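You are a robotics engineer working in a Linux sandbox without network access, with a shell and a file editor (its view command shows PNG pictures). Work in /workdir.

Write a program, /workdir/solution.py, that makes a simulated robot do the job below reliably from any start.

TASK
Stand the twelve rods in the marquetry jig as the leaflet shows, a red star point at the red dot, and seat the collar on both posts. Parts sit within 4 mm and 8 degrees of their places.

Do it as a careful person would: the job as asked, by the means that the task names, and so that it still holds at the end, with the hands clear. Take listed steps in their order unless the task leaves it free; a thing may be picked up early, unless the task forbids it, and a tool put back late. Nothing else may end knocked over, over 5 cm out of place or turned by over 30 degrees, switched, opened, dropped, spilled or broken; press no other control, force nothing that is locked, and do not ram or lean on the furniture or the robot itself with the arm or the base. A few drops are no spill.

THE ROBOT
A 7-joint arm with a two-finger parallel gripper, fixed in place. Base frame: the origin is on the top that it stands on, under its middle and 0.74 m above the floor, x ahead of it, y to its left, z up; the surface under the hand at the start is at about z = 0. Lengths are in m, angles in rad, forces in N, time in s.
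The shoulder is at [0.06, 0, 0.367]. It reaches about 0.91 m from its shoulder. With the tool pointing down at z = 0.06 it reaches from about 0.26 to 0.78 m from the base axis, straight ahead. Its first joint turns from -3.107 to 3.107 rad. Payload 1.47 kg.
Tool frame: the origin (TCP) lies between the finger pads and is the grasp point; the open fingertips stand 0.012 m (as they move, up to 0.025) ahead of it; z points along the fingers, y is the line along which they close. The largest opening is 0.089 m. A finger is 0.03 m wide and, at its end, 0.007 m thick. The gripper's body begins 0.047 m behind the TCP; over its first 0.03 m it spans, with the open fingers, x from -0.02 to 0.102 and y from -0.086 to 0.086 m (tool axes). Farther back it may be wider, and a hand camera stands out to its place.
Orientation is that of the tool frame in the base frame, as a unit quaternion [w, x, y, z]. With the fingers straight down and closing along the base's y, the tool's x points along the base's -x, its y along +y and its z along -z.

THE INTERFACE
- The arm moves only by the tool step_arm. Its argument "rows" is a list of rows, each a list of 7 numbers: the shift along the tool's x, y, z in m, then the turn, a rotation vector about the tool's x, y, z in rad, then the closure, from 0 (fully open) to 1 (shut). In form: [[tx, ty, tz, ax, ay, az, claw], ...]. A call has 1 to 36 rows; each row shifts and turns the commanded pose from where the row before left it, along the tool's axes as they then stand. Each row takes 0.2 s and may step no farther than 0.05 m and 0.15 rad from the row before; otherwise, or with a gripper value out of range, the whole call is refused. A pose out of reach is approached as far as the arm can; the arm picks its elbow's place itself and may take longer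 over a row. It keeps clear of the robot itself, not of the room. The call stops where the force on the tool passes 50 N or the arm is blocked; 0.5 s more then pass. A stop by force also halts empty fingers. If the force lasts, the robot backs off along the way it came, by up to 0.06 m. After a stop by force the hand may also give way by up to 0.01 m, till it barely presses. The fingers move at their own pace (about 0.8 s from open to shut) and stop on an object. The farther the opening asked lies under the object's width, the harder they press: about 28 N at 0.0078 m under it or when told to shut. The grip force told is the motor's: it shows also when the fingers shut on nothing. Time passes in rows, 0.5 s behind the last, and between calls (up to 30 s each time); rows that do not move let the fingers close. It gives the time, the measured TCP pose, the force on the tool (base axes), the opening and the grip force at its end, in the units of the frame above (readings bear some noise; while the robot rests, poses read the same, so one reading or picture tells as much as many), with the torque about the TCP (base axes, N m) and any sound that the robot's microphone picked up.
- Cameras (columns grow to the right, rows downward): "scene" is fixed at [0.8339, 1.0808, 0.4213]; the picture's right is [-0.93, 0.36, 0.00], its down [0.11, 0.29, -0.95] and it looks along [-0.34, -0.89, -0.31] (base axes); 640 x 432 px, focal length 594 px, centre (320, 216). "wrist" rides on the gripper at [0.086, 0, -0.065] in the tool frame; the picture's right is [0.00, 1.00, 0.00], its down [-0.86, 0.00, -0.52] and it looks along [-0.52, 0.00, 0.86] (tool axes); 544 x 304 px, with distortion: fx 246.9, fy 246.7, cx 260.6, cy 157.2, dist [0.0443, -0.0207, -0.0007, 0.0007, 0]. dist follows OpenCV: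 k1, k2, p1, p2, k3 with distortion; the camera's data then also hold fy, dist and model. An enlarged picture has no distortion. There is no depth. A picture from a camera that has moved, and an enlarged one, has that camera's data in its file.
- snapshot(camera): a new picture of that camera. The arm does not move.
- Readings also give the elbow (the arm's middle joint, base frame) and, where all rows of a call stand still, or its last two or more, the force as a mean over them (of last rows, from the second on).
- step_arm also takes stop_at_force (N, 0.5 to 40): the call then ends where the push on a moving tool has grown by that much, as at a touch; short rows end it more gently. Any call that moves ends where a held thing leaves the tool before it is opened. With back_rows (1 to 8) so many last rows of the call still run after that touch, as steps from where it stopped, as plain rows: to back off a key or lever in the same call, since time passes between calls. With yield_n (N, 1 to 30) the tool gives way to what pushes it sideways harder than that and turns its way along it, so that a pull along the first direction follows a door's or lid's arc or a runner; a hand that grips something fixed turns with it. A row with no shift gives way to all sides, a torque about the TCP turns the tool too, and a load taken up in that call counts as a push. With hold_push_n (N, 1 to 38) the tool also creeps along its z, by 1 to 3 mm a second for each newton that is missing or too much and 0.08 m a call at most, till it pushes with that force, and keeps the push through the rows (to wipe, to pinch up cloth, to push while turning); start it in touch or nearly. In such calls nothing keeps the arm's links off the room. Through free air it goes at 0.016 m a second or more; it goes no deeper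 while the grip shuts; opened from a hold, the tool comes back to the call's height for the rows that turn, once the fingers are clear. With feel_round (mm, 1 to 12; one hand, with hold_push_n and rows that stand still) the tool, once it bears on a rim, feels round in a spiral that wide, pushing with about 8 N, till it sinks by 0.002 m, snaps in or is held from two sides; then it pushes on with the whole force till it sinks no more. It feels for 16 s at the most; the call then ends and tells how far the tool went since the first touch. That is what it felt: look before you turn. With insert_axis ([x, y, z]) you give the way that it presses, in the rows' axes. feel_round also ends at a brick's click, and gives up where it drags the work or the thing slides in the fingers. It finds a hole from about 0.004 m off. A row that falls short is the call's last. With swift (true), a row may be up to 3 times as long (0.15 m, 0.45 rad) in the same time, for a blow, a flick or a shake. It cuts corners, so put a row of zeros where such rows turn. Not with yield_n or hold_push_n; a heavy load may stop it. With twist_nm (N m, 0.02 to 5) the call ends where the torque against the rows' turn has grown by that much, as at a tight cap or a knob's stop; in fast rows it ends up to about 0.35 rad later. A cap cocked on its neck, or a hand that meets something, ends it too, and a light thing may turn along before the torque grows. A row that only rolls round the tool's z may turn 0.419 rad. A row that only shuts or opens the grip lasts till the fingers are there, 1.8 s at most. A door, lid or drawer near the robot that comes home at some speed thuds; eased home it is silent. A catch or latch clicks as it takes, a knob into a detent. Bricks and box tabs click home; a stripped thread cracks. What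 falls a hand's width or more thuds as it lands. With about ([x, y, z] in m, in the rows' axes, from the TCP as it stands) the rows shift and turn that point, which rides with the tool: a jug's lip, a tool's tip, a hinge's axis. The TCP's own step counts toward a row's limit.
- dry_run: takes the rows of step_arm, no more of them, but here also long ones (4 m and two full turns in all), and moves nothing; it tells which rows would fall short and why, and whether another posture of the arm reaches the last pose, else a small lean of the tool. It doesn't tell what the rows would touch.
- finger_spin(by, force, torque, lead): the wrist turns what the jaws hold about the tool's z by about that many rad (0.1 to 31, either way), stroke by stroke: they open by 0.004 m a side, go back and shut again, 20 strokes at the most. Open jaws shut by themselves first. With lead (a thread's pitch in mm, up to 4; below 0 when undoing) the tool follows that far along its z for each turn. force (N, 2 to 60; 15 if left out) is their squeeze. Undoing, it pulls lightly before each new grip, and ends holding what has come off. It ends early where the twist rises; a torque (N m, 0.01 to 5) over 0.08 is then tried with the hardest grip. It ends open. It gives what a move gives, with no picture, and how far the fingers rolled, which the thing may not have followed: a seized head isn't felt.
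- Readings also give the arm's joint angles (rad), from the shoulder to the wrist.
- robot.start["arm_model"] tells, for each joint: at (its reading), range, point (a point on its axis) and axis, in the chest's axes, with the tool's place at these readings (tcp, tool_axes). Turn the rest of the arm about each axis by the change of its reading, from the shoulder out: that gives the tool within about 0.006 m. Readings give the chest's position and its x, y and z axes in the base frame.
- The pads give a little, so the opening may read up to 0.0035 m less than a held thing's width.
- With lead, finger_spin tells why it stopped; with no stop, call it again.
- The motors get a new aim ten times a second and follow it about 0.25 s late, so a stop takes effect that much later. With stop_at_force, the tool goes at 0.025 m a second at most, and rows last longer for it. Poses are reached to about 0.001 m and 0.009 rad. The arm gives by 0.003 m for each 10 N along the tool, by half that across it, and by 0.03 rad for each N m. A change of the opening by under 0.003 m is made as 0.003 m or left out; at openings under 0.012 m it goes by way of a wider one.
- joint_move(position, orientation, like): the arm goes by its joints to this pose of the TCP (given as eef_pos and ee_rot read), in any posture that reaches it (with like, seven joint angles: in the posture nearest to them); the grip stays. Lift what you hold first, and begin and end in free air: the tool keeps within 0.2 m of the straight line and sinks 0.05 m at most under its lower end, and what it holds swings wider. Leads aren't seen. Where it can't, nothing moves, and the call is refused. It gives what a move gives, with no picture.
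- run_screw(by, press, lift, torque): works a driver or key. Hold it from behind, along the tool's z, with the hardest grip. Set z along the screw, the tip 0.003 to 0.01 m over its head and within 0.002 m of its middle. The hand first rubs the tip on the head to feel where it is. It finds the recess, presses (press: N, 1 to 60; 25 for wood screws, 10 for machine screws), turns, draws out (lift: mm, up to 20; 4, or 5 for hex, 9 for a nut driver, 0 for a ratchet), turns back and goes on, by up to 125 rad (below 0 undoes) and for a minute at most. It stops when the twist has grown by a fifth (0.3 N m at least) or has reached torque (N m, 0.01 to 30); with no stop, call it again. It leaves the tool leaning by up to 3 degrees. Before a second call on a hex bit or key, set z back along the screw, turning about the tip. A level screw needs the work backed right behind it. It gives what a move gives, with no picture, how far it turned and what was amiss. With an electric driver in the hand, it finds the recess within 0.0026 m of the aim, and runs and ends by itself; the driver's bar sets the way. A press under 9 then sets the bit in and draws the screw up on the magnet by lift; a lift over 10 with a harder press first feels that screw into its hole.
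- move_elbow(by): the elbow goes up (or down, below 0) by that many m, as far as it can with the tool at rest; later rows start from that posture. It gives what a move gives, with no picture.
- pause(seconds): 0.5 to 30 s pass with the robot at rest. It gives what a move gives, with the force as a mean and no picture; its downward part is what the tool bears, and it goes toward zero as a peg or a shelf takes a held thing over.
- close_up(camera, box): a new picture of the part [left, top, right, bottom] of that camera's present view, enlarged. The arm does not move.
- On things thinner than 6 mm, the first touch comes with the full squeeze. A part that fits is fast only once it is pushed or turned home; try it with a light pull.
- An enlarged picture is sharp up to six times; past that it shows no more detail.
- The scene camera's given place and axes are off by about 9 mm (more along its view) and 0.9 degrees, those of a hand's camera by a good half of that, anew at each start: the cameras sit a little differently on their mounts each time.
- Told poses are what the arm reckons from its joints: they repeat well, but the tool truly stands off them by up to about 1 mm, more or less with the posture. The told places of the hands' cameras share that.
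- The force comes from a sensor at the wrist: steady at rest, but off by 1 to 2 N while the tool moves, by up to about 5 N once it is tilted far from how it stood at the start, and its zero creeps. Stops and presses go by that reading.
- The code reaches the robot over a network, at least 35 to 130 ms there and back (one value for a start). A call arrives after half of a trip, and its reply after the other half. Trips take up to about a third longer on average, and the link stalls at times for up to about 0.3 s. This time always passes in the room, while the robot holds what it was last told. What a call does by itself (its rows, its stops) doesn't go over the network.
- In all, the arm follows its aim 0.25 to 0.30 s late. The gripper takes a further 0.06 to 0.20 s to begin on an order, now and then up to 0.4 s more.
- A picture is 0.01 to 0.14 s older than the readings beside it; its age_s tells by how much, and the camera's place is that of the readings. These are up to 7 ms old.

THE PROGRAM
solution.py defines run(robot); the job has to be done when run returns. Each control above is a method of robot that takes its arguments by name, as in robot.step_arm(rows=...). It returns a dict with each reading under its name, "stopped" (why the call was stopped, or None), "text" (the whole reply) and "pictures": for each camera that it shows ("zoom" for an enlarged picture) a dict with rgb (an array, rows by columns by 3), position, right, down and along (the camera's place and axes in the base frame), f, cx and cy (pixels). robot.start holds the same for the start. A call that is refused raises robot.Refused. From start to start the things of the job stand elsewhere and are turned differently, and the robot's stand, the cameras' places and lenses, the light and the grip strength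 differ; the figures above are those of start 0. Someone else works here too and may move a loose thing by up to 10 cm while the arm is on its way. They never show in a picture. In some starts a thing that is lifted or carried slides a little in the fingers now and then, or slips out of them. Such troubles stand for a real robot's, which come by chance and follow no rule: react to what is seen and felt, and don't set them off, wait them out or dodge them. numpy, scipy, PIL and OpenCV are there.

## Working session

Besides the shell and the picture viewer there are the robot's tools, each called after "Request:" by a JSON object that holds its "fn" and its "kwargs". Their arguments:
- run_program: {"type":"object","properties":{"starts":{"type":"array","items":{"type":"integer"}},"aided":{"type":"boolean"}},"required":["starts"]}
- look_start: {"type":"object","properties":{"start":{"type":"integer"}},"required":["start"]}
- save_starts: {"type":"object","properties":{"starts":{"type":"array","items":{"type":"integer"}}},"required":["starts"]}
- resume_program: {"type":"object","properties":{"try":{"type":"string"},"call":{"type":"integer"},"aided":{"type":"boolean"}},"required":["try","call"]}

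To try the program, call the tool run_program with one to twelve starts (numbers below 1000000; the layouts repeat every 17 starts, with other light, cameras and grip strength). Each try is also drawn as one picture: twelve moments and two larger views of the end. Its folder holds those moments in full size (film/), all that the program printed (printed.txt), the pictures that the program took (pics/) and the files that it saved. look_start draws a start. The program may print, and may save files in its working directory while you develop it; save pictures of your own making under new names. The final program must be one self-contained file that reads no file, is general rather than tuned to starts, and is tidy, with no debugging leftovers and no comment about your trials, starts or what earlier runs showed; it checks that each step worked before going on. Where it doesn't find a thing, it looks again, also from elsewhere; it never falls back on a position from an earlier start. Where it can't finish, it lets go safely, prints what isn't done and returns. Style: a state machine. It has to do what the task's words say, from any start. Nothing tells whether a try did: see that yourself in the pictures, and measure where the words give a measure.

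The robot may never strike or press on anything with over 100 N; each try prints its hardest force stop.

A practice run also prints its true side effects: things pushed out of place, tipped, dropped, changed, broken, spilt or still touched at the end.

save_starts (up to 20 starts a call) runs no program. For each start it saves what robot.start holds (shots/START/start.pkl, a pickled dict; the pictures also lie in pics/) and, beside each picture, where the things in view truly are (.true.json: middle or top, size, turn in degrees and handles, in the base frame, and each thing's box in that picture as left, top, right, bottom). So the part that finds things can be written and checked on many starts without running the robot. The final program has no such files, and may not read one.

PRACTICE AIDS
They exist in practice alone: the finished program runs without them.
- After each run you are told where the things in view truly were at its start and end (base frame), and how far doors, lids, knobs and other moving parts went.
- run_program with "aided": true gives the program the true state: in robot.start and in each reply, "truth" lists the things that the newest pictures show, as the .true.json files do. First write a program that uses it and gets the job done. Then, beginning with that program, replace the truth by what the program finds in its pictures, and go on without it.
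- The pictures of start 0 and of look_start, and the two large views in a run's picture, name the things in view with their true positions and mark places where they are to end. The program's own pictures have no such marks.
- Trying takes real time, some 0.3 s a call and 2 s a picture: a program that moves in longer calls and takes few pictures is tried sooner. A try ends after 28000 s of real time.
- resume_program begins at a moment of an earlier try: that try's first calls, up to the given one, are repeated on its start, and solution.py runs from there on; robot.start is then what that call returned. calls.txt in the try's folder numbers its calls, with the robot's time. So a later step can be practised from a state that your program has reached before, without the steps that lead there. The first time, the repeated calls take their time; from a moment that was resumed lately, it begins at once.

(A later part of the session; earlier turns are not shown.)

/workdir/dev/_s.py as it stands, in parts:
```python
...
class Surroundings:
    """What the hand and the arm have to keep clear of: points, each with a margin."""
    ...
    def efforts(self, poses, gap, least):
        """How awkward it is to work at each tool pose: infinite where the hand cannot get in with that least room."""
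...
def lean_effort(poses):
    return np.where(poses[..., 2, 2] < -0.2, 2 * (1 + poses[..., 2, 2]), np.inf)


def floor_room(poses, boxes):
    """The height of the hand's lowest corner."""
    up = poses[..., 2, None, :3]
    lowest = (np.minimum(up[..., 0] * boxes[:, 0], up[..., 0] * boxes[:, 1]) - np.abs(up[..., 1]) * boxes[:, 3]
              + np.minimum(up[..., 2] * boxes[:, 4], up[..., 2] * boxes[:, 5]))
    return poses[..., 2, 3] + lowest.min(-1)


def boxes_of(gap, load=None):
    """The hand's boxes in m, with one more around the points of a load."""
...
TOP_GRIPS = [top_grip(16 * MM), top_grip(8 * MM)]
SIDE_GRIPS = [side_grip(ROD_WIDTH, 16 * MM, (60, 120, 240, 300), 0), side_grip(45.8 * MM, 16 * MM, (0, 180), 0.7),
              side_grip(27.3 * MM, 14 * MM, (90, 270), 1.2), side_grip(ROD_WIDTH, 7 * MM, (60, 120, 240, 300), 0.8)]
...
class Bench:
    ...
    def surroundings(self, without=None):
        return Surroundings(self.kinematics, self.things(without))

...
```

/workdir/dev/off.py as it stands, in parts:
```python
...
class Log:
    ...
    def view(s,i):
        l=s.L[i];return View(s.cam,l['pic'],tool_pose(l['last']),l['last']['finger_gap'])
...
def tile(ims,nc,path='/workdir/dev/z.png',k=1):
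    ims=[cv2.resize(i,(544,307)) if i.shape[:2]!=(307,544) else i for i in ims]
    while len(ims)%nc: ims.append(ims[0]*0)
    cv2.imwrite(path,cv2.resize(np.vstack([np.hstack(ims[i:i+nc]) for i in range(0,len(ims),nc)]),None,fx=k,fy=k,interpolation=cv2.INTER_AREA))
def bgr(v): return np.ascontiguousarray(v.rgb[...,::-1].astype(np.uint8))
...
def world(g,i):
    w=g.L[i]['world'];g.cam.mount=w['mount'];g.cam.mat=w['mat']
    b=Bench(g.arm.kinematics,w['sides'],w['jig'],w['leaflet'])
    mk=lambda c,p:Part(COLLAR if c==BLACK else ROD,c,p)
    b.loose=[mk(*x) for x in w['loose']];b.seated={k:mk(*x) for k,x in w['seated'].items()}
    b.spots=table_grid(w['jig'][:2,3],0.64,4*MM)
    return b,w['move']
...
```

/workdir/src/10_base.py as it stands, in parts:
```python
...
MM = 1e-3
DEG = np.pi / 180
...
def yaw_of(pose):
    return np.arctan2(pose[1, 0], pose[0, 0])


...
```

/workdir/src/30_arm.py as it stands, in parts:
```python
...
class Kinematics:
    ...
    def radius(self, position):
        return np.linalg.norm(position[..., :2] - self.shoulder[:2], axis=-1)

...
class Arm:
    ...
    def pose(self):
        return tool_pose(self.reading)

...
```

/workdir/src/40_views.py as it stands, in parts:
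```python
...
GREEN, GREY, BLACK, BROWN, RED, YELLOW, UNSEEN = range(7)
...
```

View /workdir/runs/015_start2/film.png

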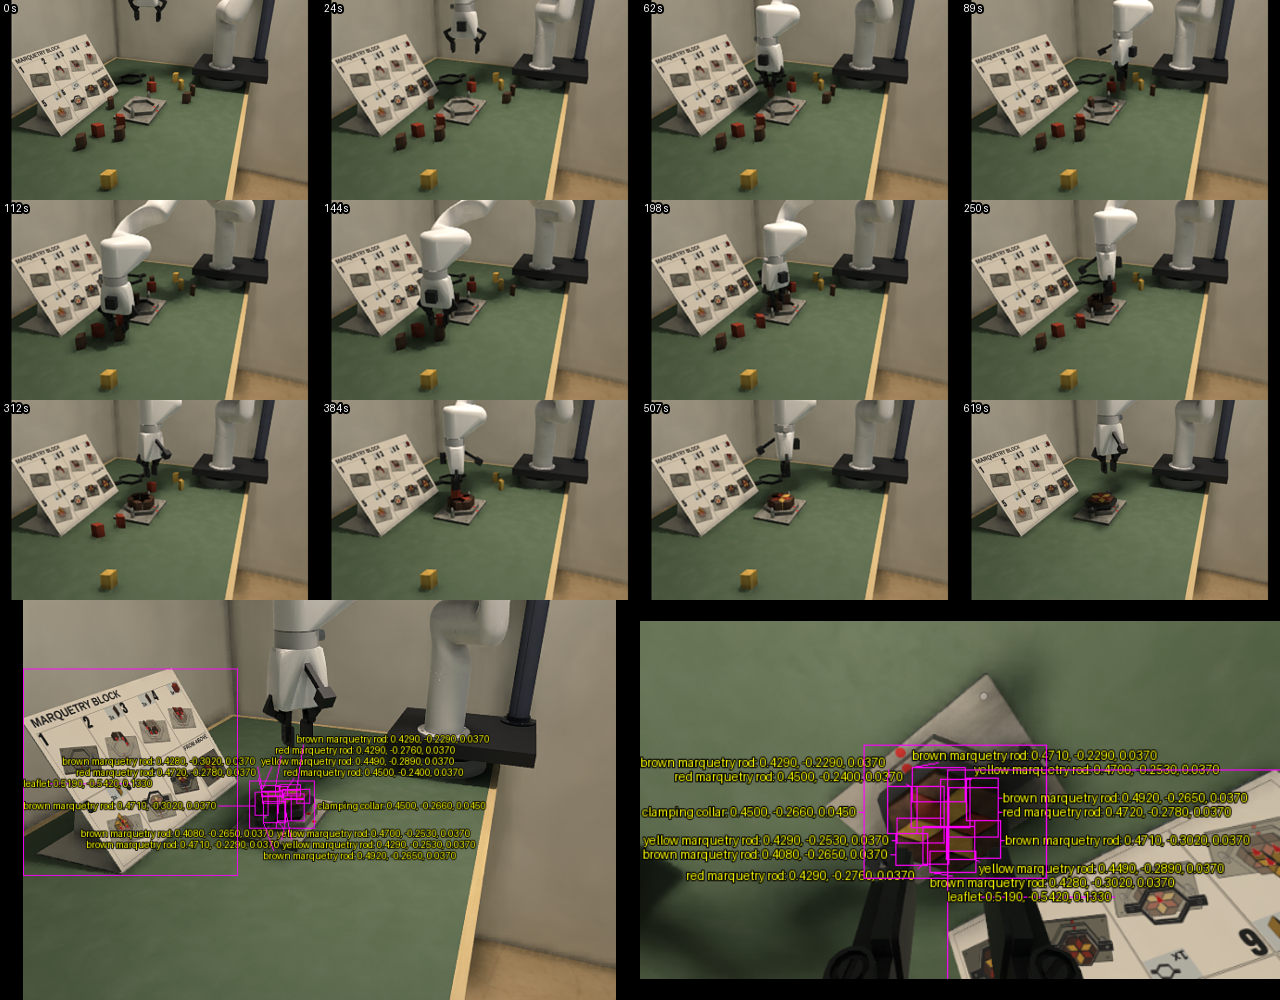

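```bash
cd /workdir; grep -c "slot" runs/015_start4/printed.txt; grep -n "stopped\|refused" runs/015_start4/printed.txt | sed 's/.*\] //' | cut -c1-70 | sort | uniq -c | sort -rn | head -20; grep "Setback" runs/015_start4/printed.txt | sort | uniq -c; head -150 runs/015_start4/printed.txt | grep -v sight | cut -c1-160; head -70 runs/015_start4/calls.txt | tail -40
```

```text
1035
    100 step_arm stopped: stopped in row 2: the force on the tool changed by a
      4 step_arm stopped: stopped in row 5: the held thing left the tool; the 
      2 step_arm stopped: stopped in row 5: the force on the tool changed by a
      2 step_arm stopped: stopped in row 4: the held thing left the tool; the 
      2 step_arm stopped: stopped in row 11: the force on the tool changed by 
      1 joint_move stopped: the held thing left the tool; the commanded pose i
      1 joint_move stopped: the force on the tool passed its limit at 77 N (th
      2 Setback: a part is not where it was.
      1 Setback: the force on the tool passed its limit at 77 N (the readings are from after the stop); the commanded pose is now the measured one.
      1 Setback: the held thing left the tool; the commanded pose is now the measured one.
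      6 Setback: the part slipped out.
[10] survey: jig [0.44  0.132] 45.00 mount [0. 0. 0.] missing [6, 3, 3, 1]
[21] calibrate: jig [0.4365 0.1318] 45.29 mount [-2.  -0.2 -4.3] missing [6, 3, 3, 1]
[31] search: jig [0.4365 0.1318] 45.29 mount [-2.  -0.2 -4.3] missing [0, 0, 0, 0]
[31] t=41 slot 0 brown at [0.628 0.183 0.025] tilt 0 -> [0.477 0.121 0.037] w 24/40 lean 0/0 effort 0.0
   [43|17] gauge sup 0.75 shift [-0.3 -0.1 -0.3] turn [-0.1  0.6  0.1] gap 0.0234 truth-own [-2.9 -1.9  0.6] yaw -0.2 tilt 0
   [45|18] gauge sup 0.77 shift [ 0.4 -0.2 -0.2] turn [ 0.  -0.2 -0. ] gap 0.0234 truth-own [-2.  -1.5  0.4] yaw -0.4 tilt 0
   [48] lowered True off [ 0.   0.6 -0.2] F [0.0, 0.0, -0.3]
   [52|19] check truth-own [-1.1 -0.7 -0. ] yaw -1.6 tilt 0 off slot [-0.3 -0.3] 1.3
[52] t=79 slot 1 brown at [ 0.318 -0.101  0.025] tilt 0 -> [0.448 0.091 0.037] w 24/40 lean 0/0 effort 0.2
   [63|22] gauge sup 0.82 shift [-0.3  0.   0. ] turn [ 0.  -0.8  0.8] gap 0.0234 truth-own [-1.6 -0.7  0. ] yaw 0.1 tilt 1
   [65|23] gauge sup 0.80 shift [-0.3  0.1 -0.1] turn [ 0.   0.3 -0.2] gap 0.0234 truth-own [-2.2 -1.7  0.2] yaw 0.3 tilt 1
   [68] lowered True off [-0.3  0.5  0.1] F [-0.3, 0.7, 0.9]
   [72|24] check truth-own [-2.1 -1.4 -0. ] yaw 0.1 tilt 0 off slot [-0.2  0.4] 0.6
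[72] t=112 slot 2 brown at [0.502 0.425 0.025] tilt 0 -> [0.407 0.102 0.037] w 24/40 lean 0/0 effort 0.4
   [85|27] gauge sup 0.73 shift [-0.4  0.1 -0.1] turn [0.  0.6 0.2] gap 0.0234 truth-own [-0.2 -0.9 -0. ] yaw -0.1 tilt 0
   [87|28] gauge sup 0.75 shift [-0.7 -0.   0.1] turn [0.1 2.  0.3] gap 0.0234 truth-own [-0.3 -1.5  0.7] yaw 0.2 tilt 0
   [90] lowered True off [ 0.1 -0.4  0.2] F [-0.3, 0.0, 1.6]
   [94|29] check truth-own [-1.2 -0.6 -0. ] yaw -0.1 tilt 0 off slot [-0.1 -0.5] 0.8
[94] t=142 slot None brown at [0.275 0.107 0.025] tilt 0 -> [0.216 0.352 0.025] w 24/40 lean 15/15 effort 0.1
   [105|32] gauge sup 0.83 shift [ 0.1  0.  -1.2] turn [ 0.1 -0.2 -0. ] gap 0.0234 truth-own [-0.  -2.  -1.4] yaw 0.1 tilt 1
   [107|33] gauge sup 0.88 shift [-0.2  0.   0.1] turn [ 0.1  0.1 -0.2] gap 0.0234 truth-own [-0.1 -1.2 -0.3] yaw -0.2 tilt 1
   [109] step_arm stopped: stopped in row 2: the force on the tool changed by as much as was asked; the commanded pose now lies on the ro F [0.0, -0.5, 1.0]
   [109] lowered True off [0.1 1.  0.7] F [0.0, -0.5, 1.0]
[112] t=168 slot 3 brown at [0.216 0.352 0.025] tilt 0 -> [0.466 0.162 0.037] w 24/40 lean 0/0 effort 0.3
   [124|36] gauge sup 0.75 shift [-0.2 -0.6  0.5] turn [ 0.3 -0.6 -0.1] gap 0.0234 truth-own [-1.2 -2.3  0.7] yaw -0.5 tilt 1
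   [126|37] gauge sup 0.77 shift [0.3 0.1 0. ] turn [ 0.   0.8 -0.3] gap 0.0234 truth-own [-1.4 -1.3 -0.4] yaw -0.9 tilt 1
   [129] lowered True off [-0.4  0.4 -0.5] F [0.0, -0.5, 0.2]
   [133|38] check truth-own [-1.7 -0.8 -0. ] yaw -0.1 tilt 0 off slot [-0.1  0.3] -0.2
[133] t=198 slot None brown at [ 0.177 -0.082  0.025] tilt 0 -> [ 0.256 -0.368  0.025] w 46/62 lean 30/30 effort 1.4
   [146|41] gauge sup 0.72 shift [ 0.5 -0.3 -0.6] turn [ 0.  -2.2  0.1] gap 0.0451 truth-own [-1.4  0.8 -0.7] yaw -6.1 tilt 0
   [148|42] gauge sup 0.76 shift [ 0.2 -0.  -0.3] turn [-0.  -0.3  0.4] gap 0.0451 truth-own [-1.5  0.7 -0.6] yaw -5.6 tilt 2
   [150] lowered True off [-0.3  0.4  1.4] F [-0.4, 0.7, 3.5]
[153] t=226 slot 4 brown at [ 0.256 -0.368  0.025] tilt 0 -> [0.425 0.172 0.037] w 24/40 lean 0/0 effort 0.1
   [166|45] gauge sup 0.63 shift [ 0.8 -0.6  0.3] turn [-0.   1.3  0.2] gap 0.0234 truth-own [-2.4 -1.3 -5.3] yaw -0.2 tilt 2
   [168|46] gauge sup 0.66 shift [-0.2  0.4 -0.1] turn [-0.1  0.8  0.8] gap 0.0234 truth-own [-2.5 -0.9 -4.7] yaw 0.8 tilt 3
   [171] step_arm stopped: stopped in row 11: the force on the tool changed by as much as was asked; the commanded pose now lies on the r F [1.0, -1.0, 0.3]
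   [171] lowered False off [-0.2 -1.   5.8] F [1.0, -1.0, 0.3]
   [174|47] gauge sup 0.70 shift [ 0.3 -0.4  0. ] turn [0.1 0.7 0.5] gap 0.0234 truth-own [-2.  -1.6 -4.5] yaw 1.0 tilt 3
   [176|48] gauge sup 0.65 shift [ 0.5  0.  -0.2] turn [-0.2 -0.1  0.5] gap 0.0234 truth-own [-2.5 -1.7 -5.7] yaw 1.2 tilt 3
   [179] step_arm stopped: stopped in row 11: the force on the tool changed by as much as was asked; the commanded pose now lies on the r F [0.3, -0.7, 1.0]
   [179] lowered False off [ 1.2 -0.4  5.8] F [0.3, -0.7, 1.0]
   [182|49] gauge sup 0.69 shift [-0.   0.4  0.9] turn [ 0.1 -1.5 -0.3] gap 0.0234 truth-own [-2.8 -1.7 -3.9] yaw 1.5 tilt 3
   [184|50] gauge sup 0.72 shift [ 1.  -0.   1.9] turn [ 0.2  1.1 -0.2] gap 0.0234 truth-own [-3.6 -0.6 -2.5] yaw 1.3 tilt 1
   [187] lowered False off [ 1.8 -0.3  2.8] F [-1.5, -2.5, 8.0]
   [191|51] gauge sup 1.00 shift [-2.1  0.3  1.3] turn [-0.3 -1.3 -0.3] gap 0.0234 truth-own [-0.6 -0.9 -1.3] yaw 0.5 tilt 2
   [193|52] gauge sup 0.90 shift [-0.2  0.2  0.8] turn [-0.3 -0.1 -0.5] gap 0.0234 truth-own [-1.8 -0.9 -0.5] yaw 0.5 tilt 0
   [195|53] gauge sup 0.88 shift [ 0.9 -0.2 -0.6] turn [-0.   1.7  1.2] gap 0.0234 truth-own [-0.3 -0.9 -1. ] yaw 1.2 tilt 0
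   [197] lowered True off [1.  0.6 1.1] F [-0.5, -0.5, 3.0]
[200] t=291 slot 4 brown at [0.496 0.352 0.025] tilt 0 -> [0.425 0.172 0.037] w 24/40 lean 0/0 effort 0.1
   [211|56] gauge sup 0.77 shift [-0.3 -0.3  0. ] turn [-0.2  0.2 -0.3] gap 0.0234 truth-own [-0.1 -2.   0.6] yaw -0.4 tilt 1
   [213|57] gauge sup 0.90 shift [ 0.2  0.3 -0.1] turn [-0.   0.   0.1] gap 0.0234 truth-own [ 0.  -1.8  0.3] yaw -0.6 tilt 1
   [216] lowered True off [ 0.1  0.5 -0.1] F [0.1, -0.2, 0.1]
   [220|58] check truth-own [-1.5 -0.7 -0. ] yaw -0.4 tilt 0 off slot [0.3 0.2] 0.1
[220] t=318 slot None brown at [0.674 0.395 0.025] tilt 0 -> [0.496 0.352 0.025] w 24/40 lean 15/15 effort 0.1
   [232|61] gauge sup 0.73 shift [-0.1 -0.2 -0.1] turn [-0.1  0.1 -0.3] gap 0.0234 truth-own [-0.2 -2.2  0.3] yaw -0.6 tilt 0
   [234|62] gauge sup 0.93 shift [0.1 0.4 0.6] turn [ 0.2 -0.  -0. ] gap 0.0234 truth-own [-0.1 -1.6 -0. ] yaw -1.0 tilt 0
   [236] lowered True off [0.3 0.2 0.2] F [-0.1, 0.0, -0.1]
[239] t=346 slot 5 brown at [0.496 0.352 0.025] tilt 0 -> [0.396 0.142 0.037] w 24/40 lean 0/0 effort 1.9
   [250|65] gauge sup 0.79 shift [-0.4 -0.  -0.2] turn [-0.2  0.5 -0.3] gap 0.0234 truth-own [-1.6  0.2  0.7] yaw -0.2 tilt 1
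   [252|66] gauge sup 0.82 shift [0.  0.1 0. ] turn [-0.2  0.  -0.3] gap 0.0234 truth-own [-1.6 -0.1  0.1] yaw -0.5 tilt 0
   [255] lowered True off [ 0.2 -0.7 -0.4] F [0.0, -0.2, -0.2]
   [259|67] check truth-own [-1.6 -0.1 -0. ] yaw -0.0 tilt 0 off slot [-0.5 -0.2] -0.3
[259] t=373 slot 6 red at [0.482 0.033 0.025] tilt 0 -> [0.419 0.149 0.037] w 24/40 lean 0/0 effort 3.9
   [269|70] gauge sup 0.77 shift [-0.1 -0.4  0. ] turn [ 0.2 -0.1  0.1] gap 0.0234 truth-own [-1.7 -2.2  0.7] yaw -0.3 tilt 1
   [271|71] gauge sup 0.78 shift [-0.1  0.3 -0. ] turn [ 0.1  0.4 -0. ] gap 0.0234 truth-own [-1.6 -1.6  0.3] yaw -0.2 tilt 1
   [274] lowered True off [ 0.1 -0.2 -0.7] F [-0.2, -0.2, 0.1]
   [278|72] check truth-own [-1.2 -0.7 -0. ] yaw -1.0 tilt 0 off slot [-0.1  1.3] 1.8
[278] t=401 slot 7 red at [0.327 0.328 0.025] tilt 0 -> [0.43  0.108 0.037] w 24/40 lean 0/0 effort 3.9
   [289|75] gauge sup 0.80 shift [-0.1 -0.2  0.1] turn [ 0.3 -0.2 -0.1] gap 0.0234 truth-own [-0.1 -0.4  0.5] yaw -0.2 tilt 1
   [291|76] gauge sup 0.80 shift [ 0.2 -0.1 -0.2] turn [-0.  -0.2 -0.1] gap 0.0234 truth-own [-0.7 -0.4  0.3] yaw -0.3 tilt 0
   [294] lowered True off [ 0.6  0.2 -0.3] F [0.0, -0.1, -0.4]
   [298|77] check truth-own [-2.  -1.1 -0. ] yaw -0.0 tilt 0 off slot [1.7 2.1] 0.7
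[298] t=429 slot 8 red at [0.65  0.284 0.025] tilt 0 -> [0.46  0.138 0.037] w 24/40 lean 0/0 effort 3.9
   [309|80] gauge sup 0.75 shift [-0.  -0.1 -0.4] turn [ 0.1  0.2 -0.2] gap 0.0234 truth-own [-1.8 -1.9 -0.1] yaw -0.6 tilt 0
   [311|81] gauge sup 0.84 shift [ 0.3 -0.1  0. ] turn [ 0.3 -0.7  0.1] gap 0.0234 truth-own [-1.3 -1.   0.2] yaw -0.0 tilt 0
   [314] lowered True off [0.  0.3 0.1] F [0.4, 0.2, 0.9]
   [318|82] check truth-own [-0.8 -0.8 -0. ] yaw -0.4 tilt 0 off slot [0.4 0.4] -0.9
[318] t=456 slot 9 yellow at [ 0.243 -0.185  0.025] tilt 0 -> [0.443 0.155 0.037] w 24/40 lean 0/0 effort 3.9
   [331|85] gauge sup 0.93 shift [ 0.3 -0.1 -0.2] turn [0.  0.1 0.1] gap 0.0234 truth-own [-1.2 -0.6 -0.9] yaw 0.8 tilt 0
   [333|86] gauge sup 0.72 shift [-0.6 -0.5  0.4] turn [0.3 2.4 0.7] gap 0.0234 truth-own [-1.5 -1.5 -0.6] yaw 0.6 tilt 0
   [335] step_arm stopped: stopped in row 5: the force on the tool changed by as much as was asked; the commanded pose now lies on the ro F [0.0, -0.2, -0.1]
   [335] lowered False off [ 0.3 -0.2 34.9] F [0.0, -0.2, -0.1]
   [338|87] gauge sup 0.78 shift [-0.6  0.2  0.2] turn [0.3 0.5 0.1] gap 0.0234 truth-own [-1.  -2.5  0.5] yaw 1.7 tilt 3
   [340|88] gauge sup 0.81 shift [-0.4  0.1  0.5] turn [ 0.   0.3 -0.4] gap 0.0234 truth-own [-0.8 -2.3  0.5] yaw 1.2 tilt 3
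   [342] step_arm stopped: stopped in row 5: the force on the tool changed by as much as was asked; the commanded pose now lies on the ro F [-0.1, -0.1, -0.4]
   [342] lowered False off [ 0.6  0.7 33.3] F [-0.1, -0.1, -0.4]
   [345|89] gauge sup 0.92 shift [-0.2  0.3  0.2] turn [ 0.2 -0.2  0.1] gap 0.0234 truth-own [-0.8 -2.1  0.9] yaw 0.9 tilt 4
   [347|90] gauge sup 0.86 shift [-0.2 -0.2  0.1] turn [ 0.3  0.2 -0.3] gap 0.0234 truth-own [-0.8 -2.4  1.3] yaw 0.6 tilt 3
   [350] lowered True off [-0.1  0.2 -0. ] F [-0.3, 0.1, -0.2]
   [354|91] check truth-own [-0.5 -3.2 -0. ] yaw 1.7 tilt 0 off slot [-0.2  0. ] -1.0
[354] t=500 slot None yellow at [ 0.243 -0.055  0.025] tilt 0 -> [ 0.256 -0.368  0.025] w 24/40 lean 15/15 effort 0.1
   [367|94] gauge sup 0.80 shift [ 0.3 -0.2 -1. ] turn [ 0.2 -0.9  0. ] gap 0.0234 truth-own [-0.   1.2 -0.8] yaw 0.2 tilt 0
   [369|95] gauge sup 0.86 shift [ 0.3  0.2 -0. ] turn [ 0.  -0.1  0. ] gap 0.0234 truth-own [-1.4  1.6 -0.9] yaw 0.2 tilt 1
   [371] lowered True off [ 0.  -0.4  1.4] F [-0.6, 0.1, 1.7]
[374] t=530 slot 10 yellow at [ 0.256 -0.368  0.025] tilt 0 -> [0.413 0.125 0.037] w 24/40 lean 0/0 effort 3.9
   [382] step_arm stopped: stopped in row 5: the held thing left the tool; the commanded pose is now the measured one F [-0.3, -0.1, 0.1]
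Setback: the part slipped out.
[396] search: jig [0.4365 0.1318] 45.29 mount [-2.  -0.2 -4.3] missing [0, 0, 0, 0]
[396] t=560 slot None yellow at [0.568 0.519 0.025] tilt 0 -> [0.456 0.392 0.025] w 24/40 lean 15/15 effort 0.1
   [408|105] gauge sup 0.75 shift [ 0.  -0.   0.3] turn [ 0.   0.4 -0.3] gap 0.0234 truth-own [ 0.  -2.4  0.5] yaw -0.4 tilt 0
   [410|106] gauge sup 0.73 shift [ 0.1 -0.2 -0.2] turn [-0.1  0.1  0.1] gap 0.0234 truth-own [ 0.1 -2.8  0.9] yaw -0.9 tilt 0
   [412] lowered True off [-0.1 -0.2  0.3] F [-0.6, 0.2, -0.3]
[415] t=589 slot 10 yellow at [0.456 0.392 0.025] tilt 0 -> [0.413 0.125 0.037] w 24/40 lean 0/0 effort 3.9
   [426|109] gauge sup 0.67 shift [ 2.4 -0.6  0.5] turn [0.1 1.  0.3] gap 0.0234 truth-own [-3.4 -0.3 -4.5] yaw 0.1 tilt 1
   [428|110] gauge sup 0.70 shift [-0.2 -0.1  0. ] turn [0.  0.3 0.2] gap 0.0234 truth-own [-2.9 -0.6 -5.1] yaw -0.1 tilt 1
   [431] lowered True off [ 0.4 -0.3  0.4] F [2.4, -0.8, 0.1]
   [435|111] check truth-own [-1.8 -0.6 -0. ] yaw -0.6 tilt 0 off slot [0.7 1. ] 0.3
[435] t=619 slot None yellow at [ 0.275 -0.337  0.012] tilt 90 -> [ 0.276 -0.368  0.012] w 50/64 lean 0/0 effort -0.3
   [446|114] gauge sup 1.00 shift [-0.3  0.3  1. ] turn [0.1 0.3 0. ] gap 0.05 truth-own [-1.3 -0.5  0.2] yaw -0.2 tilt 90
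   [448|115] gauge sup 0.98 shift [-0.4 -0.   0.1] turn [ 0.   0.  -0.1] gap 0.05 truth-own [-1.  -0.9  0.9] yaw -0.3 tilt 90
   [450] lowered True off [ 0.  -0.2 -0. ] F [-0.1, 0.1, -0.3]
[453] t=646 slot None yellow at [ 0.276 -0.368  0.012] tilt 90 -> [ 0.276 -0.368  0.012] w 50/64 lean 0/0 effort -0.3
31 40.7 s close_up
32 49.5 s step_arm
33 52.2 s joint_move
34 54.7 s joint_move
35 54.8 s close_up
36 58.6 s step_arm
37 58.7 s close_up
38 60.5 s step_arm
39 61.7 s step_arm
40 63.3 s step_arm
41 65.4 s joint_move
42 67.4 s joint_move
43 67.4 s close_up
44 68.7 s step_arm
45 68.7 s close_up
46 69.9 s step_arm
47 71.5 s step_arm
48 74.5 s step_arm
49 75.8 s step_arm
50 77.2 s step_arm
51 78.8 s step_arm
52 78.9 s close_up
53 80.6 s step_arm
54 85.8 s joint_move
55 85.9 s close_up
56 89.8 s step_arm
57 89.9 s close_up
58 91.6 s step_arm
59 92.9 s step_arm
60 94.5 s step_arm
61 97.6 s joint_move
62 100.6 s joint_move
63 100.8 s close_up
64 101.8 s step_arm
65 101.9 s close_up
66 103.1 s step_arm
67 104.8 s step_arm
68 107.6 s step_arm
69 108.8 s step_arm
70 110.2 s step_arm
```

```bash
cd /workdir; cat runs/015_start1/printed.txt | grep -v sight | cut -c1-150 | tail -32; cat > dev/u1.py <<'E'
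from off import *
g=Log('/workdir/runs/015_start1')
for i,l in enumerate(g.L): print(i,l['tag'],end=' | ')
E
cd dev; python3 u1.py
```

```text
   [42|17] gauge sup 0.68 shift [-0.6 -0.3  1. ] turn [ 0.1 -0.3 -0.3] gap 0.0236 truth-own [-1.5 -1.   1.2] yaw -0.4 tilt 0
   [44|18] gauge sup 0.67 shift [0.5 0.3 0.5] turn [-0.2  0.9  0.1] gap 0.0236 truth-own [-1.1 -0.8  1.1] yaw 0.2 tilt 0
   [47] lowered True off [ 0.3 -0.1 -0.1] F [0.3, -0.2, -0.2]
   [51|19] check truth-own [0.5 0.6 0. ] yaw -0.5 tilt 0 off slot [-0.1 -0.5] 0.5
[51] t=78 slot 1 brown at [0.62  0.241 0.025] tilt 0 -> [0.445 0.019 0.037] w 24/40 lean 0/0 effort 0.2
   [62|22] gauge sup 0.75 shift [-0.4  0.4  0.7] turn [-0.2 -0.1  0.7] gap 0.0236 truth-own [-1.7 -1.5  1.4] yaw 0.6 tilt 1
   [64|23] gauge sup 0.75 shift [-0.5 -0.3 -0.3] turn [-0.1 -0.3  0. ] gap 0.0236 truth-own [-2.  -0.6  1.1] yaw 1.0 tilt 1
   [67] lowered True off [ 0.8  1.  -0.1] F [0.2, 2.3, 0.7]
   [71|24] check truth-own [-0.2  0.3  0. ] yaw 0.1 tilt 0 off slot [0.3 0.6] 0.9
[71] t=112 slot 2 brown at [ 0.449 -0.213  0.025] tilt 0 -> [0.405 0.03  0.037] w 24/40 lean 0/0 effort 0.4
   [82|27] gauge sup 0.70 shift [-0.9  0.6  0.1] turn [-0. -0. -0.] gap 0.0236 truth-own [ 3.  -0.1  0. ] yaw -0.1 tilt 0
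   [84|28] gauge sup 0.70 shift [ 1.1 -0.2  0.4] turn [ 0.1  1.3 -0.9] gap 0.0236 truth-own [1.9 1.  0.2] yaw -0.9 tilt 0
   [87] lowered True off [ 0.3 -0.1  0. ] F [0.0, -0.1, -0.1]
   [91|29] check truth-own [0.3 0.9 0. ] yaw 0.7 tilt 0 off slot [-0.   0.2] -0.7
[91] t=145 slot 3 brown at [0.607 0.387 0.025] tilt 0 -> [0.464 0.089 0.037] w 24/40 lean 0/0 effort 0.3
   [104|32] gauge sup 0.71 shift [-1.1 -0.3  0.6] turn [-0.1 -0.1 -0.2] gap 0.0236 truth-own [ 0.1 -1.3  0.6] yaw -0.1 tilt 0
   [106|33] gauge sup 0.66 shift [ 0.1 -0.   0.3] turn [-0.1  0.1  0.1] gap 0.0236 truth-own [ 0.2 -2.   0.6] yaw -0.1 tilt 0
   [109] lowered True off [0.5 0.2 0. ] F [-0.2, -0.1, -0.1]
   [113|34] check truth-own [0.2 0.7 0. ] yaw -0.5 tilt 0 off slot [-0.5 -1.1] 0.5
[113] t=176 slot None brown at [0.23  0.086 0.025] tilt 0 -> [0.355 0.24  0.025] w 24/40 lean 15/15 effort 0.1
   [124|37] gauge sup 0.87 shift [-0.   0.2 -0.5] turn [ 0.1  0.9 -0. ] gap 0.0236 truth-own [-0.   1.9 -0.4] yaw -0.1 tilt 0
   [126|38] gauge sup 0.78 shift [ 0.8 -0.2  0.1] turn [ 0.1  0.  -0.3] gap 0.0236 truth-own [-0.8  1.3 -0.8] yaw -0.1 tilt 1
   [128] lowered True off [ 0.3 -0.3  0.9] F [-1.1, -0.8, 3.7]
[131] t=202 slot 4 brown at [0.355 0.24  0.025] tilt 0 -> [0.424 0.1   0.037] w 24/40 lean 0/0 effort 0.1
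   [141|41] gauge sup 0.92 shift [-0.3 -0.3  0.6] turn [ 0.2  0.5 -0.1] gap 0.0236 truth-own [ 2.6 -0.1  1.1] yaw -0.2 tilt 0
   [143|42] gauge sup 0.87 shift [-0.5 -0.2  0.2] turn [0.  0.3 0.3] gap 0.0236 truth-own [ 2.4 -0.9  1.3] yaw 0.1 tilt 0
   [146] lowered True off [-0.1  0.  -0.1] F [-0.2, -0.2, -0.2]
   [150|43] check truth-own [0.5 0.8 0. ] yaw -0.4 tilt 0 off slot [-0.2 -1.2] 0.4
Setback: no part can be gripped.
[161] search: jig [0.4346 0.0597] 45.00 mount [  4.3   4.5 -10.5] missing [0, 0, 0, 0]
Setback: no part can be gripped.
real 165 s, cpu 23 s
0 start | 1 3:look_round/survey/g | 2 5:look_round/survey/g | 3 7:look_round/survey/g | 4 9:look_round/survey/g | 5 12:look_at/calibrate/g | 6 14:look_at/calibrate/g | 7 16:look_at/calibrate/g | 8 18:look_at/calibrate/g | 9 20:look_at/calibrate/g | 10 22:look_round/search/g | 11 24:look_round/search/g | 12 26:look_round/search/g | 13 28:look_round/search/g | 14 30:look_round/search/g | 15 34:sight/approach/run | 16 36:sight/approach/run | 17 42:gauge/bring/run | 18 44:gauge/set_down/run | 19 51:check/run/run | 20 54:sight/approach/run | 21 56:sight/approach/run | 22 62:gauge/bring/run | 23 64:gauge/set_down/run | 24 71:check/run/run | 25 74:sight/approach/run | 26 76:sight/approach/run | 27 82:gauge/bring/run | 28 84:gauge/set_down/run | 29 91:check/run/run | 30 95:sight/approach/run | 31 97:sight/approach/run | 32 104:gauge/bring/run | 33 106:gauge/set_down/run | 34 113:check/run/run | 35 116:sight/approach/run | 36 118:sight/approach/run | 37 124:gauge/bring/run | 38 126:gauge/set_down/run | 39 134:sight/approach/run | 40 136:sight/approach/run | 41 141:gauge/bring/run | 42 143:gauge/set_down/run | 43 150:check/run/run | 44 153:look_round/search/g | 45 155:look_round/search/g | 46 157:look_round/search/g | 47 159:look_round/search/g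 | 48 161:look_round/search/g | 
```

```bash
cd /workdir/dev; cat > u2.py <<'E'
from off import *
g=Log('/workdir/runs/015_start1')
ims=[]
for i in (16,17,37,38,42,43):
    b,m=world(g,i);v=g.view(i)
    im=(255*(bgr(v)/255.)**0.6).astype(np.uint8)
    ims.append(im)
tile(ims,2,k=1.3)
print('ok')
E
python3 u2.py
```

```text
ok
```

View /workdir/dev/z.png

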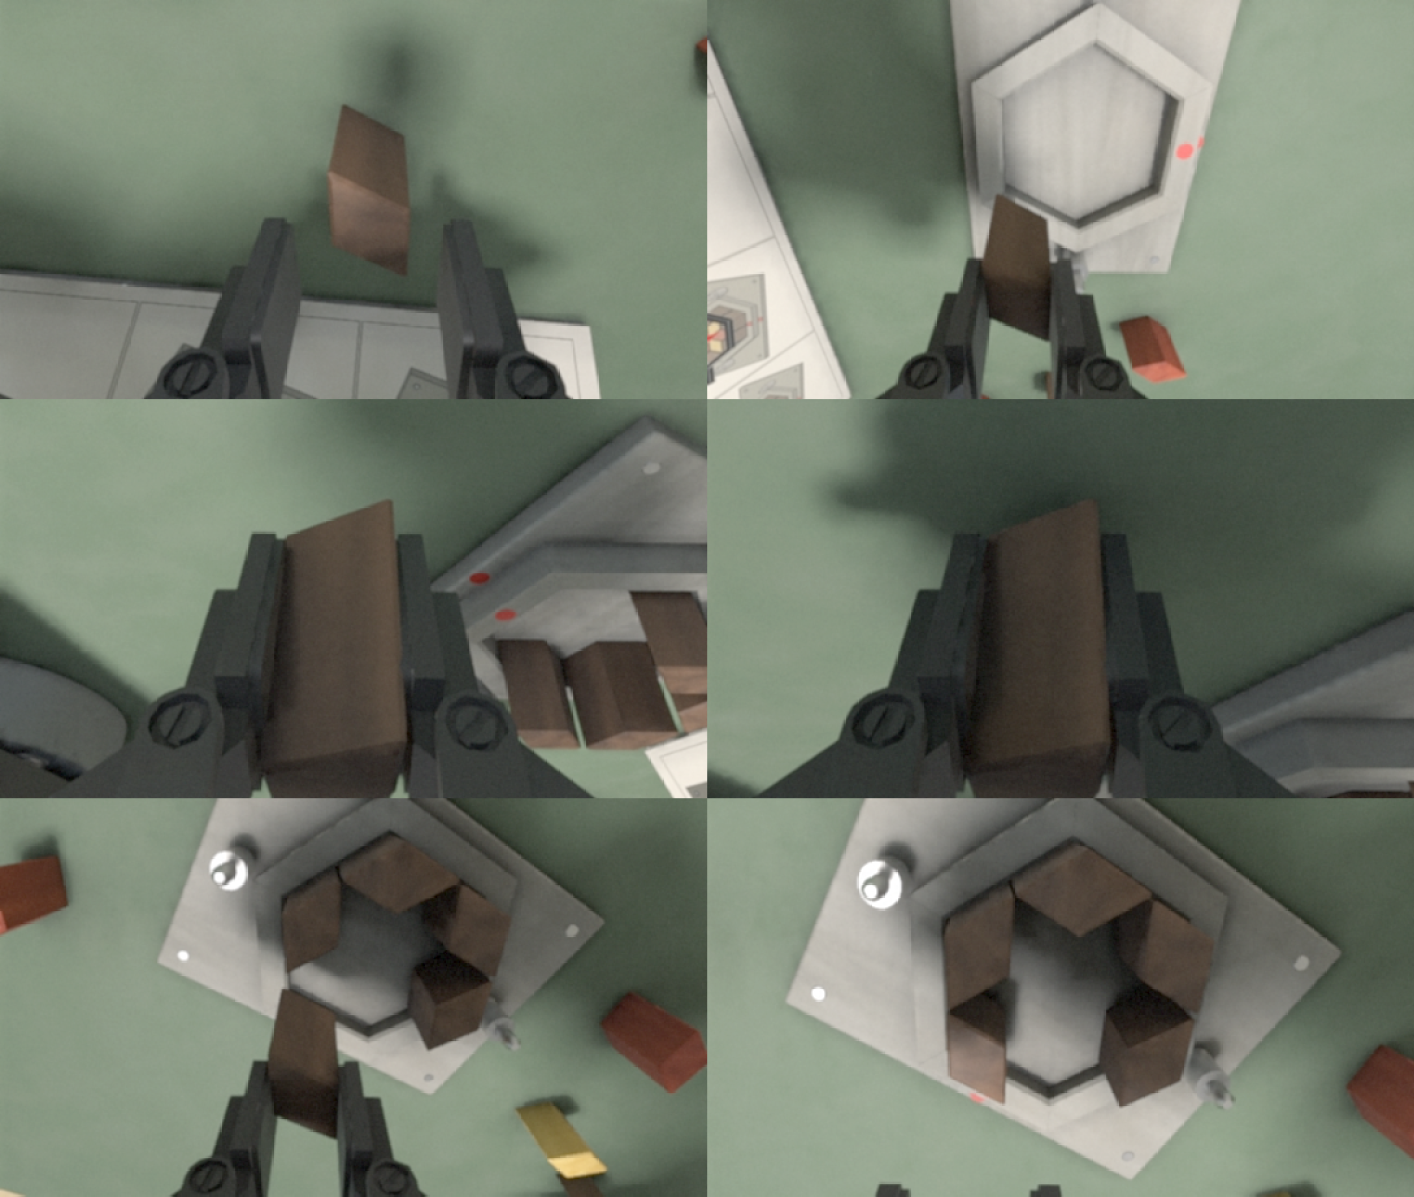

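```bash
cd /workdir; grep -n -B12 -A6 "passed its limit" runs/015_start4/printed.txt | cut -c1-200 | head -40; cat > dev/u3.py <<'E'
from off import *
g=Log('/workdir/runs/015_start1')
b,m=world(g,48)
for p in b.loose: print(p.colour,p.pose[:3,3],round(yaw_of(p.pose)/DEG))
print('leaflet',b.leaflet.pose[:3,3],yaw_of(b.leaflet.pose)/DEG)
part=[p for p in b.loose if p.colour==BROWN][0]
def count(S):
    for name,gr in [('top',TOP_GRIPS[0]),('top2',TOP_GRIPS[1])]+[('side%d'%i,x) for i,x in enumerate(SIDE_GRIPS)]:
        picks=part.pose@gr.grasps
        ok=np.isfinite(lean_effort(picks))&(floor_room(picks,boxes_of(gr.opening))>1e-3)
        e=S.efforts(picks[ok],gr.opening,2*MM)
        print(name,len(picks),ok.sum(),np.isfinite(e).sum(),e.min())
count(b.surroundings(part))
print('only stand');count(Surroundings(b.kinematics,[b.stand,b.jig,b.leaflet]))
E
cd dev; time python3 u3.py
```

```text
6087-   [16896] lowered True off [0.  0.3 0.3] F [-2.9, 2.8, 2.8]
6088-[16899] t=20626 slot None yellow at [ 0.316 -0.488  0.012] tilt 90 -> [ 0.316 -0.488  0.012] w 50/64 lean 0/0 effort -0.3
6089-   [16902|4038] sight sup 0.88 truth-own [-2.7  0.4  0.2] yaw -0.0 tilt 90
6090-   [16904|4039] sight sup 0.99 truth-own [-1.5  0.1  0.2] yaw -0.1 tilt 90
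6091-   [16909|4040] gauge sup 0.80 shift [-27.8   0.   30. ] turn [  0.1 -17.9  -0.8] gap 0.05 truth-own [ -1.2 -27.4  22.7] yaw -1.0 tilt 90
6092-   [16911|4041] gauge sup 0.71 shift [ 1.   0.3 -0.6] turn [ 0.1 -0.7 -0.3] gap 0.05 truth-own [ -1.5 -18.4  28.6] yaw -0.4 tilt 90
6093-   [16913|4042] gauge sup 0.75 shift [ 0.6  0.2 -0.4] turn [ 0.1 -0.5  0.3] gap 0.05 truth-own [ -1.5 -17.3  28.5] yaw -0.8 tilt 91
6094-   [16915] lowered True off [-0.3  0.  -0.1] F [-3.1, 2.4, 2.9]
6095-[16918] t=20647 slot None yellow at [ 0.316 -0.488  0.012] tilt 90 -> [ 0.316 -0.488  0.012] w 50/64 lean 0/0 effort -0.3
6096-Setback: a part is not where it was.
6097-[16935] search: jig [0.4365 0.1318] 45.29 mount [-2.  -0.2 -4.3] missing [0, 0, 0, 0]
6098-[16935] t=20669 slot None yellow at [ 0.327 -0.517  0.012] tilt 90 -> [ 0.316 -0.488  0.012] w 50/64 lean 0/0 effort -0.3
6099:   [16940] joint_move stopped: the force on the tool passed its limit at 77 N (the readings are from after the stop); the commanded pose is n F [-2.5, 2.9, 3.1]
6100:Setback: the force on the tool passed its limit at 77 N (the readings are from after the stop); the commanded pose is now the measured one.
6101-[16953] search: jig [0.4365 0.1318] 45.29 mount [-2.  -0.2 -4.3] missing [0, 0, 0, 0]
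6102-[16953] t=20694 slot None yellow at [ 0.325 -0.517  0.012] tilt 90 -> [ 0.316 -0.488  0.012] w 50/64 lean 0/0 effort -0.3
6103-   [16960|4054] sight sup 1.00 truth-own [-1.   0.9  0.2] yaw -0.5 tilt 90
6104-   [16962|4055] sight sup 0.97 truth-own [-1.   0.1  0.2] yaw -0.5 tilt 90
6105-   [16967|4056] gauge sup 0.98 shift [-0.8 -0.1  0.4] turn [ 0.1  0.6 -0.4] gap 0.05 truth-own [-0.7 -0.2  0.2] yaw -0.4 tilt 90
6106-   [16969|4057] gauge sup 1.00 shift [ 0.  -0.   0.1] turn [ 0.  -0.1 -0.1] gap 0.05 truth-own [-1.5 -0.4  0.5] yaw -1.1 tilt 90
2 [ 0.398 -0.36   0.   ] 129
5 [ 0.345 -0.174  0.025] 29
5 [0.666 0.437 0.025] 151
5 [ 0.254 -0.049  0.025] 64
4 [ 0.333 -0.096  0.025] 172
4 [0.704 0.213 0.025] 63
4 [0.509 0.234 0.025] 122
3 [ 0.153 -0.085  0.025] 56
leaflet [ 0.706 -0.11   0.   ] -135.0
top 24 12 0 inf
top2 24 12 0 inf
side0 1144 384 0 inf
side1 572 194 0 inf
side2 572 192 0 inf
side3 1144 384 0 inf
only stand
top 24 12 0 inf
top2 24 12 0 inf
side0 1144 384 0 inf
side1 572 194 0 inf
side2 572 192 0 inf
side3 1144 384 0 inf
real	0m2.526s
user	0m2.340s
sys	0m0.160s
```

```bash
cd /workdir/dev; cat > u4.py <<'E'
from off import *
import json
g=Log('/workdir/runs/015_start1');k=g.arm.kinematics
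print(k.low,k.high)
for s in range(17):
    T={}
    for f in glob.glob(f'/workdir/shots/{s}/pics/*.true.json'):
        d=json.load(open(f))
        for t in (d if isinstance(d,list) else d.get('things',d)): T[(t['name'],tuple(t['centre']))]=t
    rods=[t for t in T.values() if 'rod' in t['name']]
    c=np.array([t['centre'] for t in rods]);r=k.radius(c)
    i=np.linalg.norm(c[:,:2],axis=1).argsort()[:2]
    lf=[t for t in T.values() if 'leaf' in t['name']][0];co=[t for t in T.values() if 'collar' in t['name']]
    print(s,len(rods),'near',c[i,:2].ravel(),'rmax %.2f'%r.max(),'leaf',lf['centre'][:2],lf['yaw'],'collar',co and (co[0]['centre'][:2],round(k.radius(np.array(co[0]['centre'])),2)))
print(rods[0])
E
python3 u4.py
```

```text
[-3.054 -2.025 -3.054 -0.052 -3.054 -1.658 -3.054] [3.054 2.059 3.054 3.159 3.054 3.107 3.054]Traceback (most recent call last):
  File "/workdir/dev/u4.py", line 13, in <module>
    lf=[t for t in T.values() if 'leaf' in t['name']][0];co=[t for t in T.values() if 'collar' in t['name']]
       ~~~~~~~~~~~~~~~~~~~~~~~~~~~~~~~~~~~~~~~~~~~~~~^^^
IndexError: list index out of range
```

```bash
cd /workdir/dev; ls ../shots/0/pics; python3 -c "
import json;d=json.load(open('/workdir/shots/0/pics/'+sorted(__import__('os').listdir('/workdir/shots/0/pics'))[2]));print(str(d)[:700])"; cat tab.py; grep -l leaflet ../shots/*/pics/*.true.json | wc -l
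```

```text
000_scene.json
000_scene.png
000_scene.true.json
000_wrist.json
000_wrist.png
000_wrist.true.json
{'time_s': 0.0, 'things': [{'name': 'red marquetry rod', 'centre': [0.611, 0.288, 0.025], 'size': [0.045, 0.027, 0.05], 'yaw': 178.0, 'tilt': 0, 'foot_top_z': [0.0, 0.05], 'box': [253, 268, 282, 304]}, {'name': 'yellow marquetry rod', 'centre': [0.261, 0.191, 0.025], 'size': [0.045, 0.027, 0.05], 'yaw': 151.0, 'tilt': 0, 'foot_top_z': [0.0, 0.05], 'box': [419, 222, 445, 252]}, {'name': 'red marquetry rod', 'centre': [0.781, 0.219, 0.025], 'size': [0.045, 0.027, 0.05], 'yaw': -160.0, 'tilt': 0, 'foot_top_z': [0.0, 0.05], 'box': [135, 266, 165, 303]}, {'name': 'yellow marquetry rod', 'centre': [0.741, 0.449, 0.025], 'size': [0.045, 0.027, 0.05], 'yaw': -90.0, 'tilt': 0, 'foot_top_z': [0.0, 0.0
import json,pickle,numpy as np
for i in range(17):
    d=pickle.load(open(f'shots/{i}/start.pkl','rb'))
    t=json.load(open(f'shots/{i}/pics/000_scene.true.json'))['things']
    w=json.load(open(f'shots/{i}/pics/000_wrist.true.json'))['things']
    p=d['pictures']
    print(i,'eef',d['eef_pos'],'rot',np.round(d['ee_rot'],2),'scene',p['scene']['position'],p['scene']['f'],'wf',p['wrist']['f'],p['wrist']['cx'],p['wrist']['cy'],len(t),len(w))
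    print('   ',' '.join(f"{x['name'][0]}({x['centre'][0]:.2f},{x['centre'][1]:.2f},{np.hypot(*x['centre'][:2]):.2f})" for x in t), set((tuple(x['size']),x['centre'][2]) for x in t))
16
```

```bash
cd /workdir/dev; sed -i "s/lf=\[t for t in T.values() if 'leaf' in t\['name'\]\]\[0\]/lf=([t for t in T.values() if 'leaf' in t['name']]+[dict(centre=[0,0],yaw=0)])[0]/" u4.py; python3 u4.py
```

```text
[-3.054 -2.025 -3.054 -0.052 -3.054 -1.658 -3.054] [3.054 2.059 3.054 3.159 3.054 3.107 3.054]
0 12 near [0.189 0.062 0.261 0.191] rmax 0.82 leaf [0, 0] 0 collar ([0.461, -0.212], np.float64(0.45))
1 12 near [ 0.157 -0.084  0.23   0.086] rmax 0.75 leaf [0.708, -0.111] -136.0 collar ([0.397, -0.362], np.float64(0.49))
2 12 near [ 0.093 -0.225  0.222 -0.103] rmax 0.84 leaf [0.519, -0.542] 180.0 collar ([0.152, -0.457], np.float64(0.47))
3 12 near [ 0.178 -0.107  0.226 -0.006] rmax 0.70 leaf [0, 0] 0 collar ([0.344, -0.181], np.float64(0.34))
4 12 near [ 0.175 -0.081  0.241 -0.054] rmax 0.73 leaf [0.709, -0.046] -132.0 collar ([0.367, -0.197], np.float64(0.36))
5 11 near [0.174 0.109 0.284 0.077] rmax 0.78 leaf [0, 0] 0 collar ([0.489, 0.073], np.float64(0.44))
6 12 near [ 0.239 -0.072  0.381 -0.05 ] rmax 0.83 leaf [0, 0] 0 collar ([0.764, -0.031], np.float64(0.7))
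7 12 near [ 0.238 -0.094  0.267  0.019] rmax 0.76 leaf [0.779, -0.046] -137.0 collar ([0.418, -0.214], np.float64(0.42))
8 12 near [ 0.194 -0.164  0.26  -0.045] rmax 0.69 leaf [0, 0] 0 collar ([0.362, -0.328], np.float64(0.45))
9 12 near [ 0.184 -0.017  0.166  0.174] rmax 0.82 leaf [0.671, -0.036] -135.0 collar ([0.393, -0.225], np.float64(0.4))
10 12 near [ 0.074 -0.148  0.158 -0.099] rmax 0.79 leaf [0, 0] 0 collar ([0.146, -0.352], np.float64(0.36))
11 12 near [ 0.197 -0.019  0.248  0.122] rmax 0.78 leaf [0, 0] 0 collar ([0.384, -0.198], np.float64(0.38))
12 12 near [0.173 0.033 0.171 0.101] rmax 0.79 leaf [0, 0] 0 collar ([0.413, 0.031], np.float64(0.35))
13 12 near [ 0.003 -0.212  0.201 -0.116] rmax 0.72 leaf [0.409, -0.555] 178.0 collar ([0.029, -0.421], np.float64(0.42))
14 12 near [ 0.216 -0.073  0.293 -0.037] rmax 0.77 leaf [0.703, -0.144] -137.0 collar ([0.398, -0.193], np.float64(0.39))
15 12 near [ 0.201  0.001  0.159 -0.153] rmax 0.81 leaf [0, 0] 0 collar ([0.779, -0.012], np.float64(0.72))
16 12 near [ 0.015 -0.22   0.243 -0.019] rmax 0.76 leaf [0.3, -0.6] 179.0 collar ([0.051, -0.42], np.float64(0.42))
{'name': 'red marquetry rod', 'centre': [0.484, -0.247, 0.025], 'size': [0.045, 0.027, 0.05], 'yaw': -115.0, 'tilt': 0, 'foot_top_z': [0.0, 0.05], 'box': [248, 267, 264, 304]}
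```

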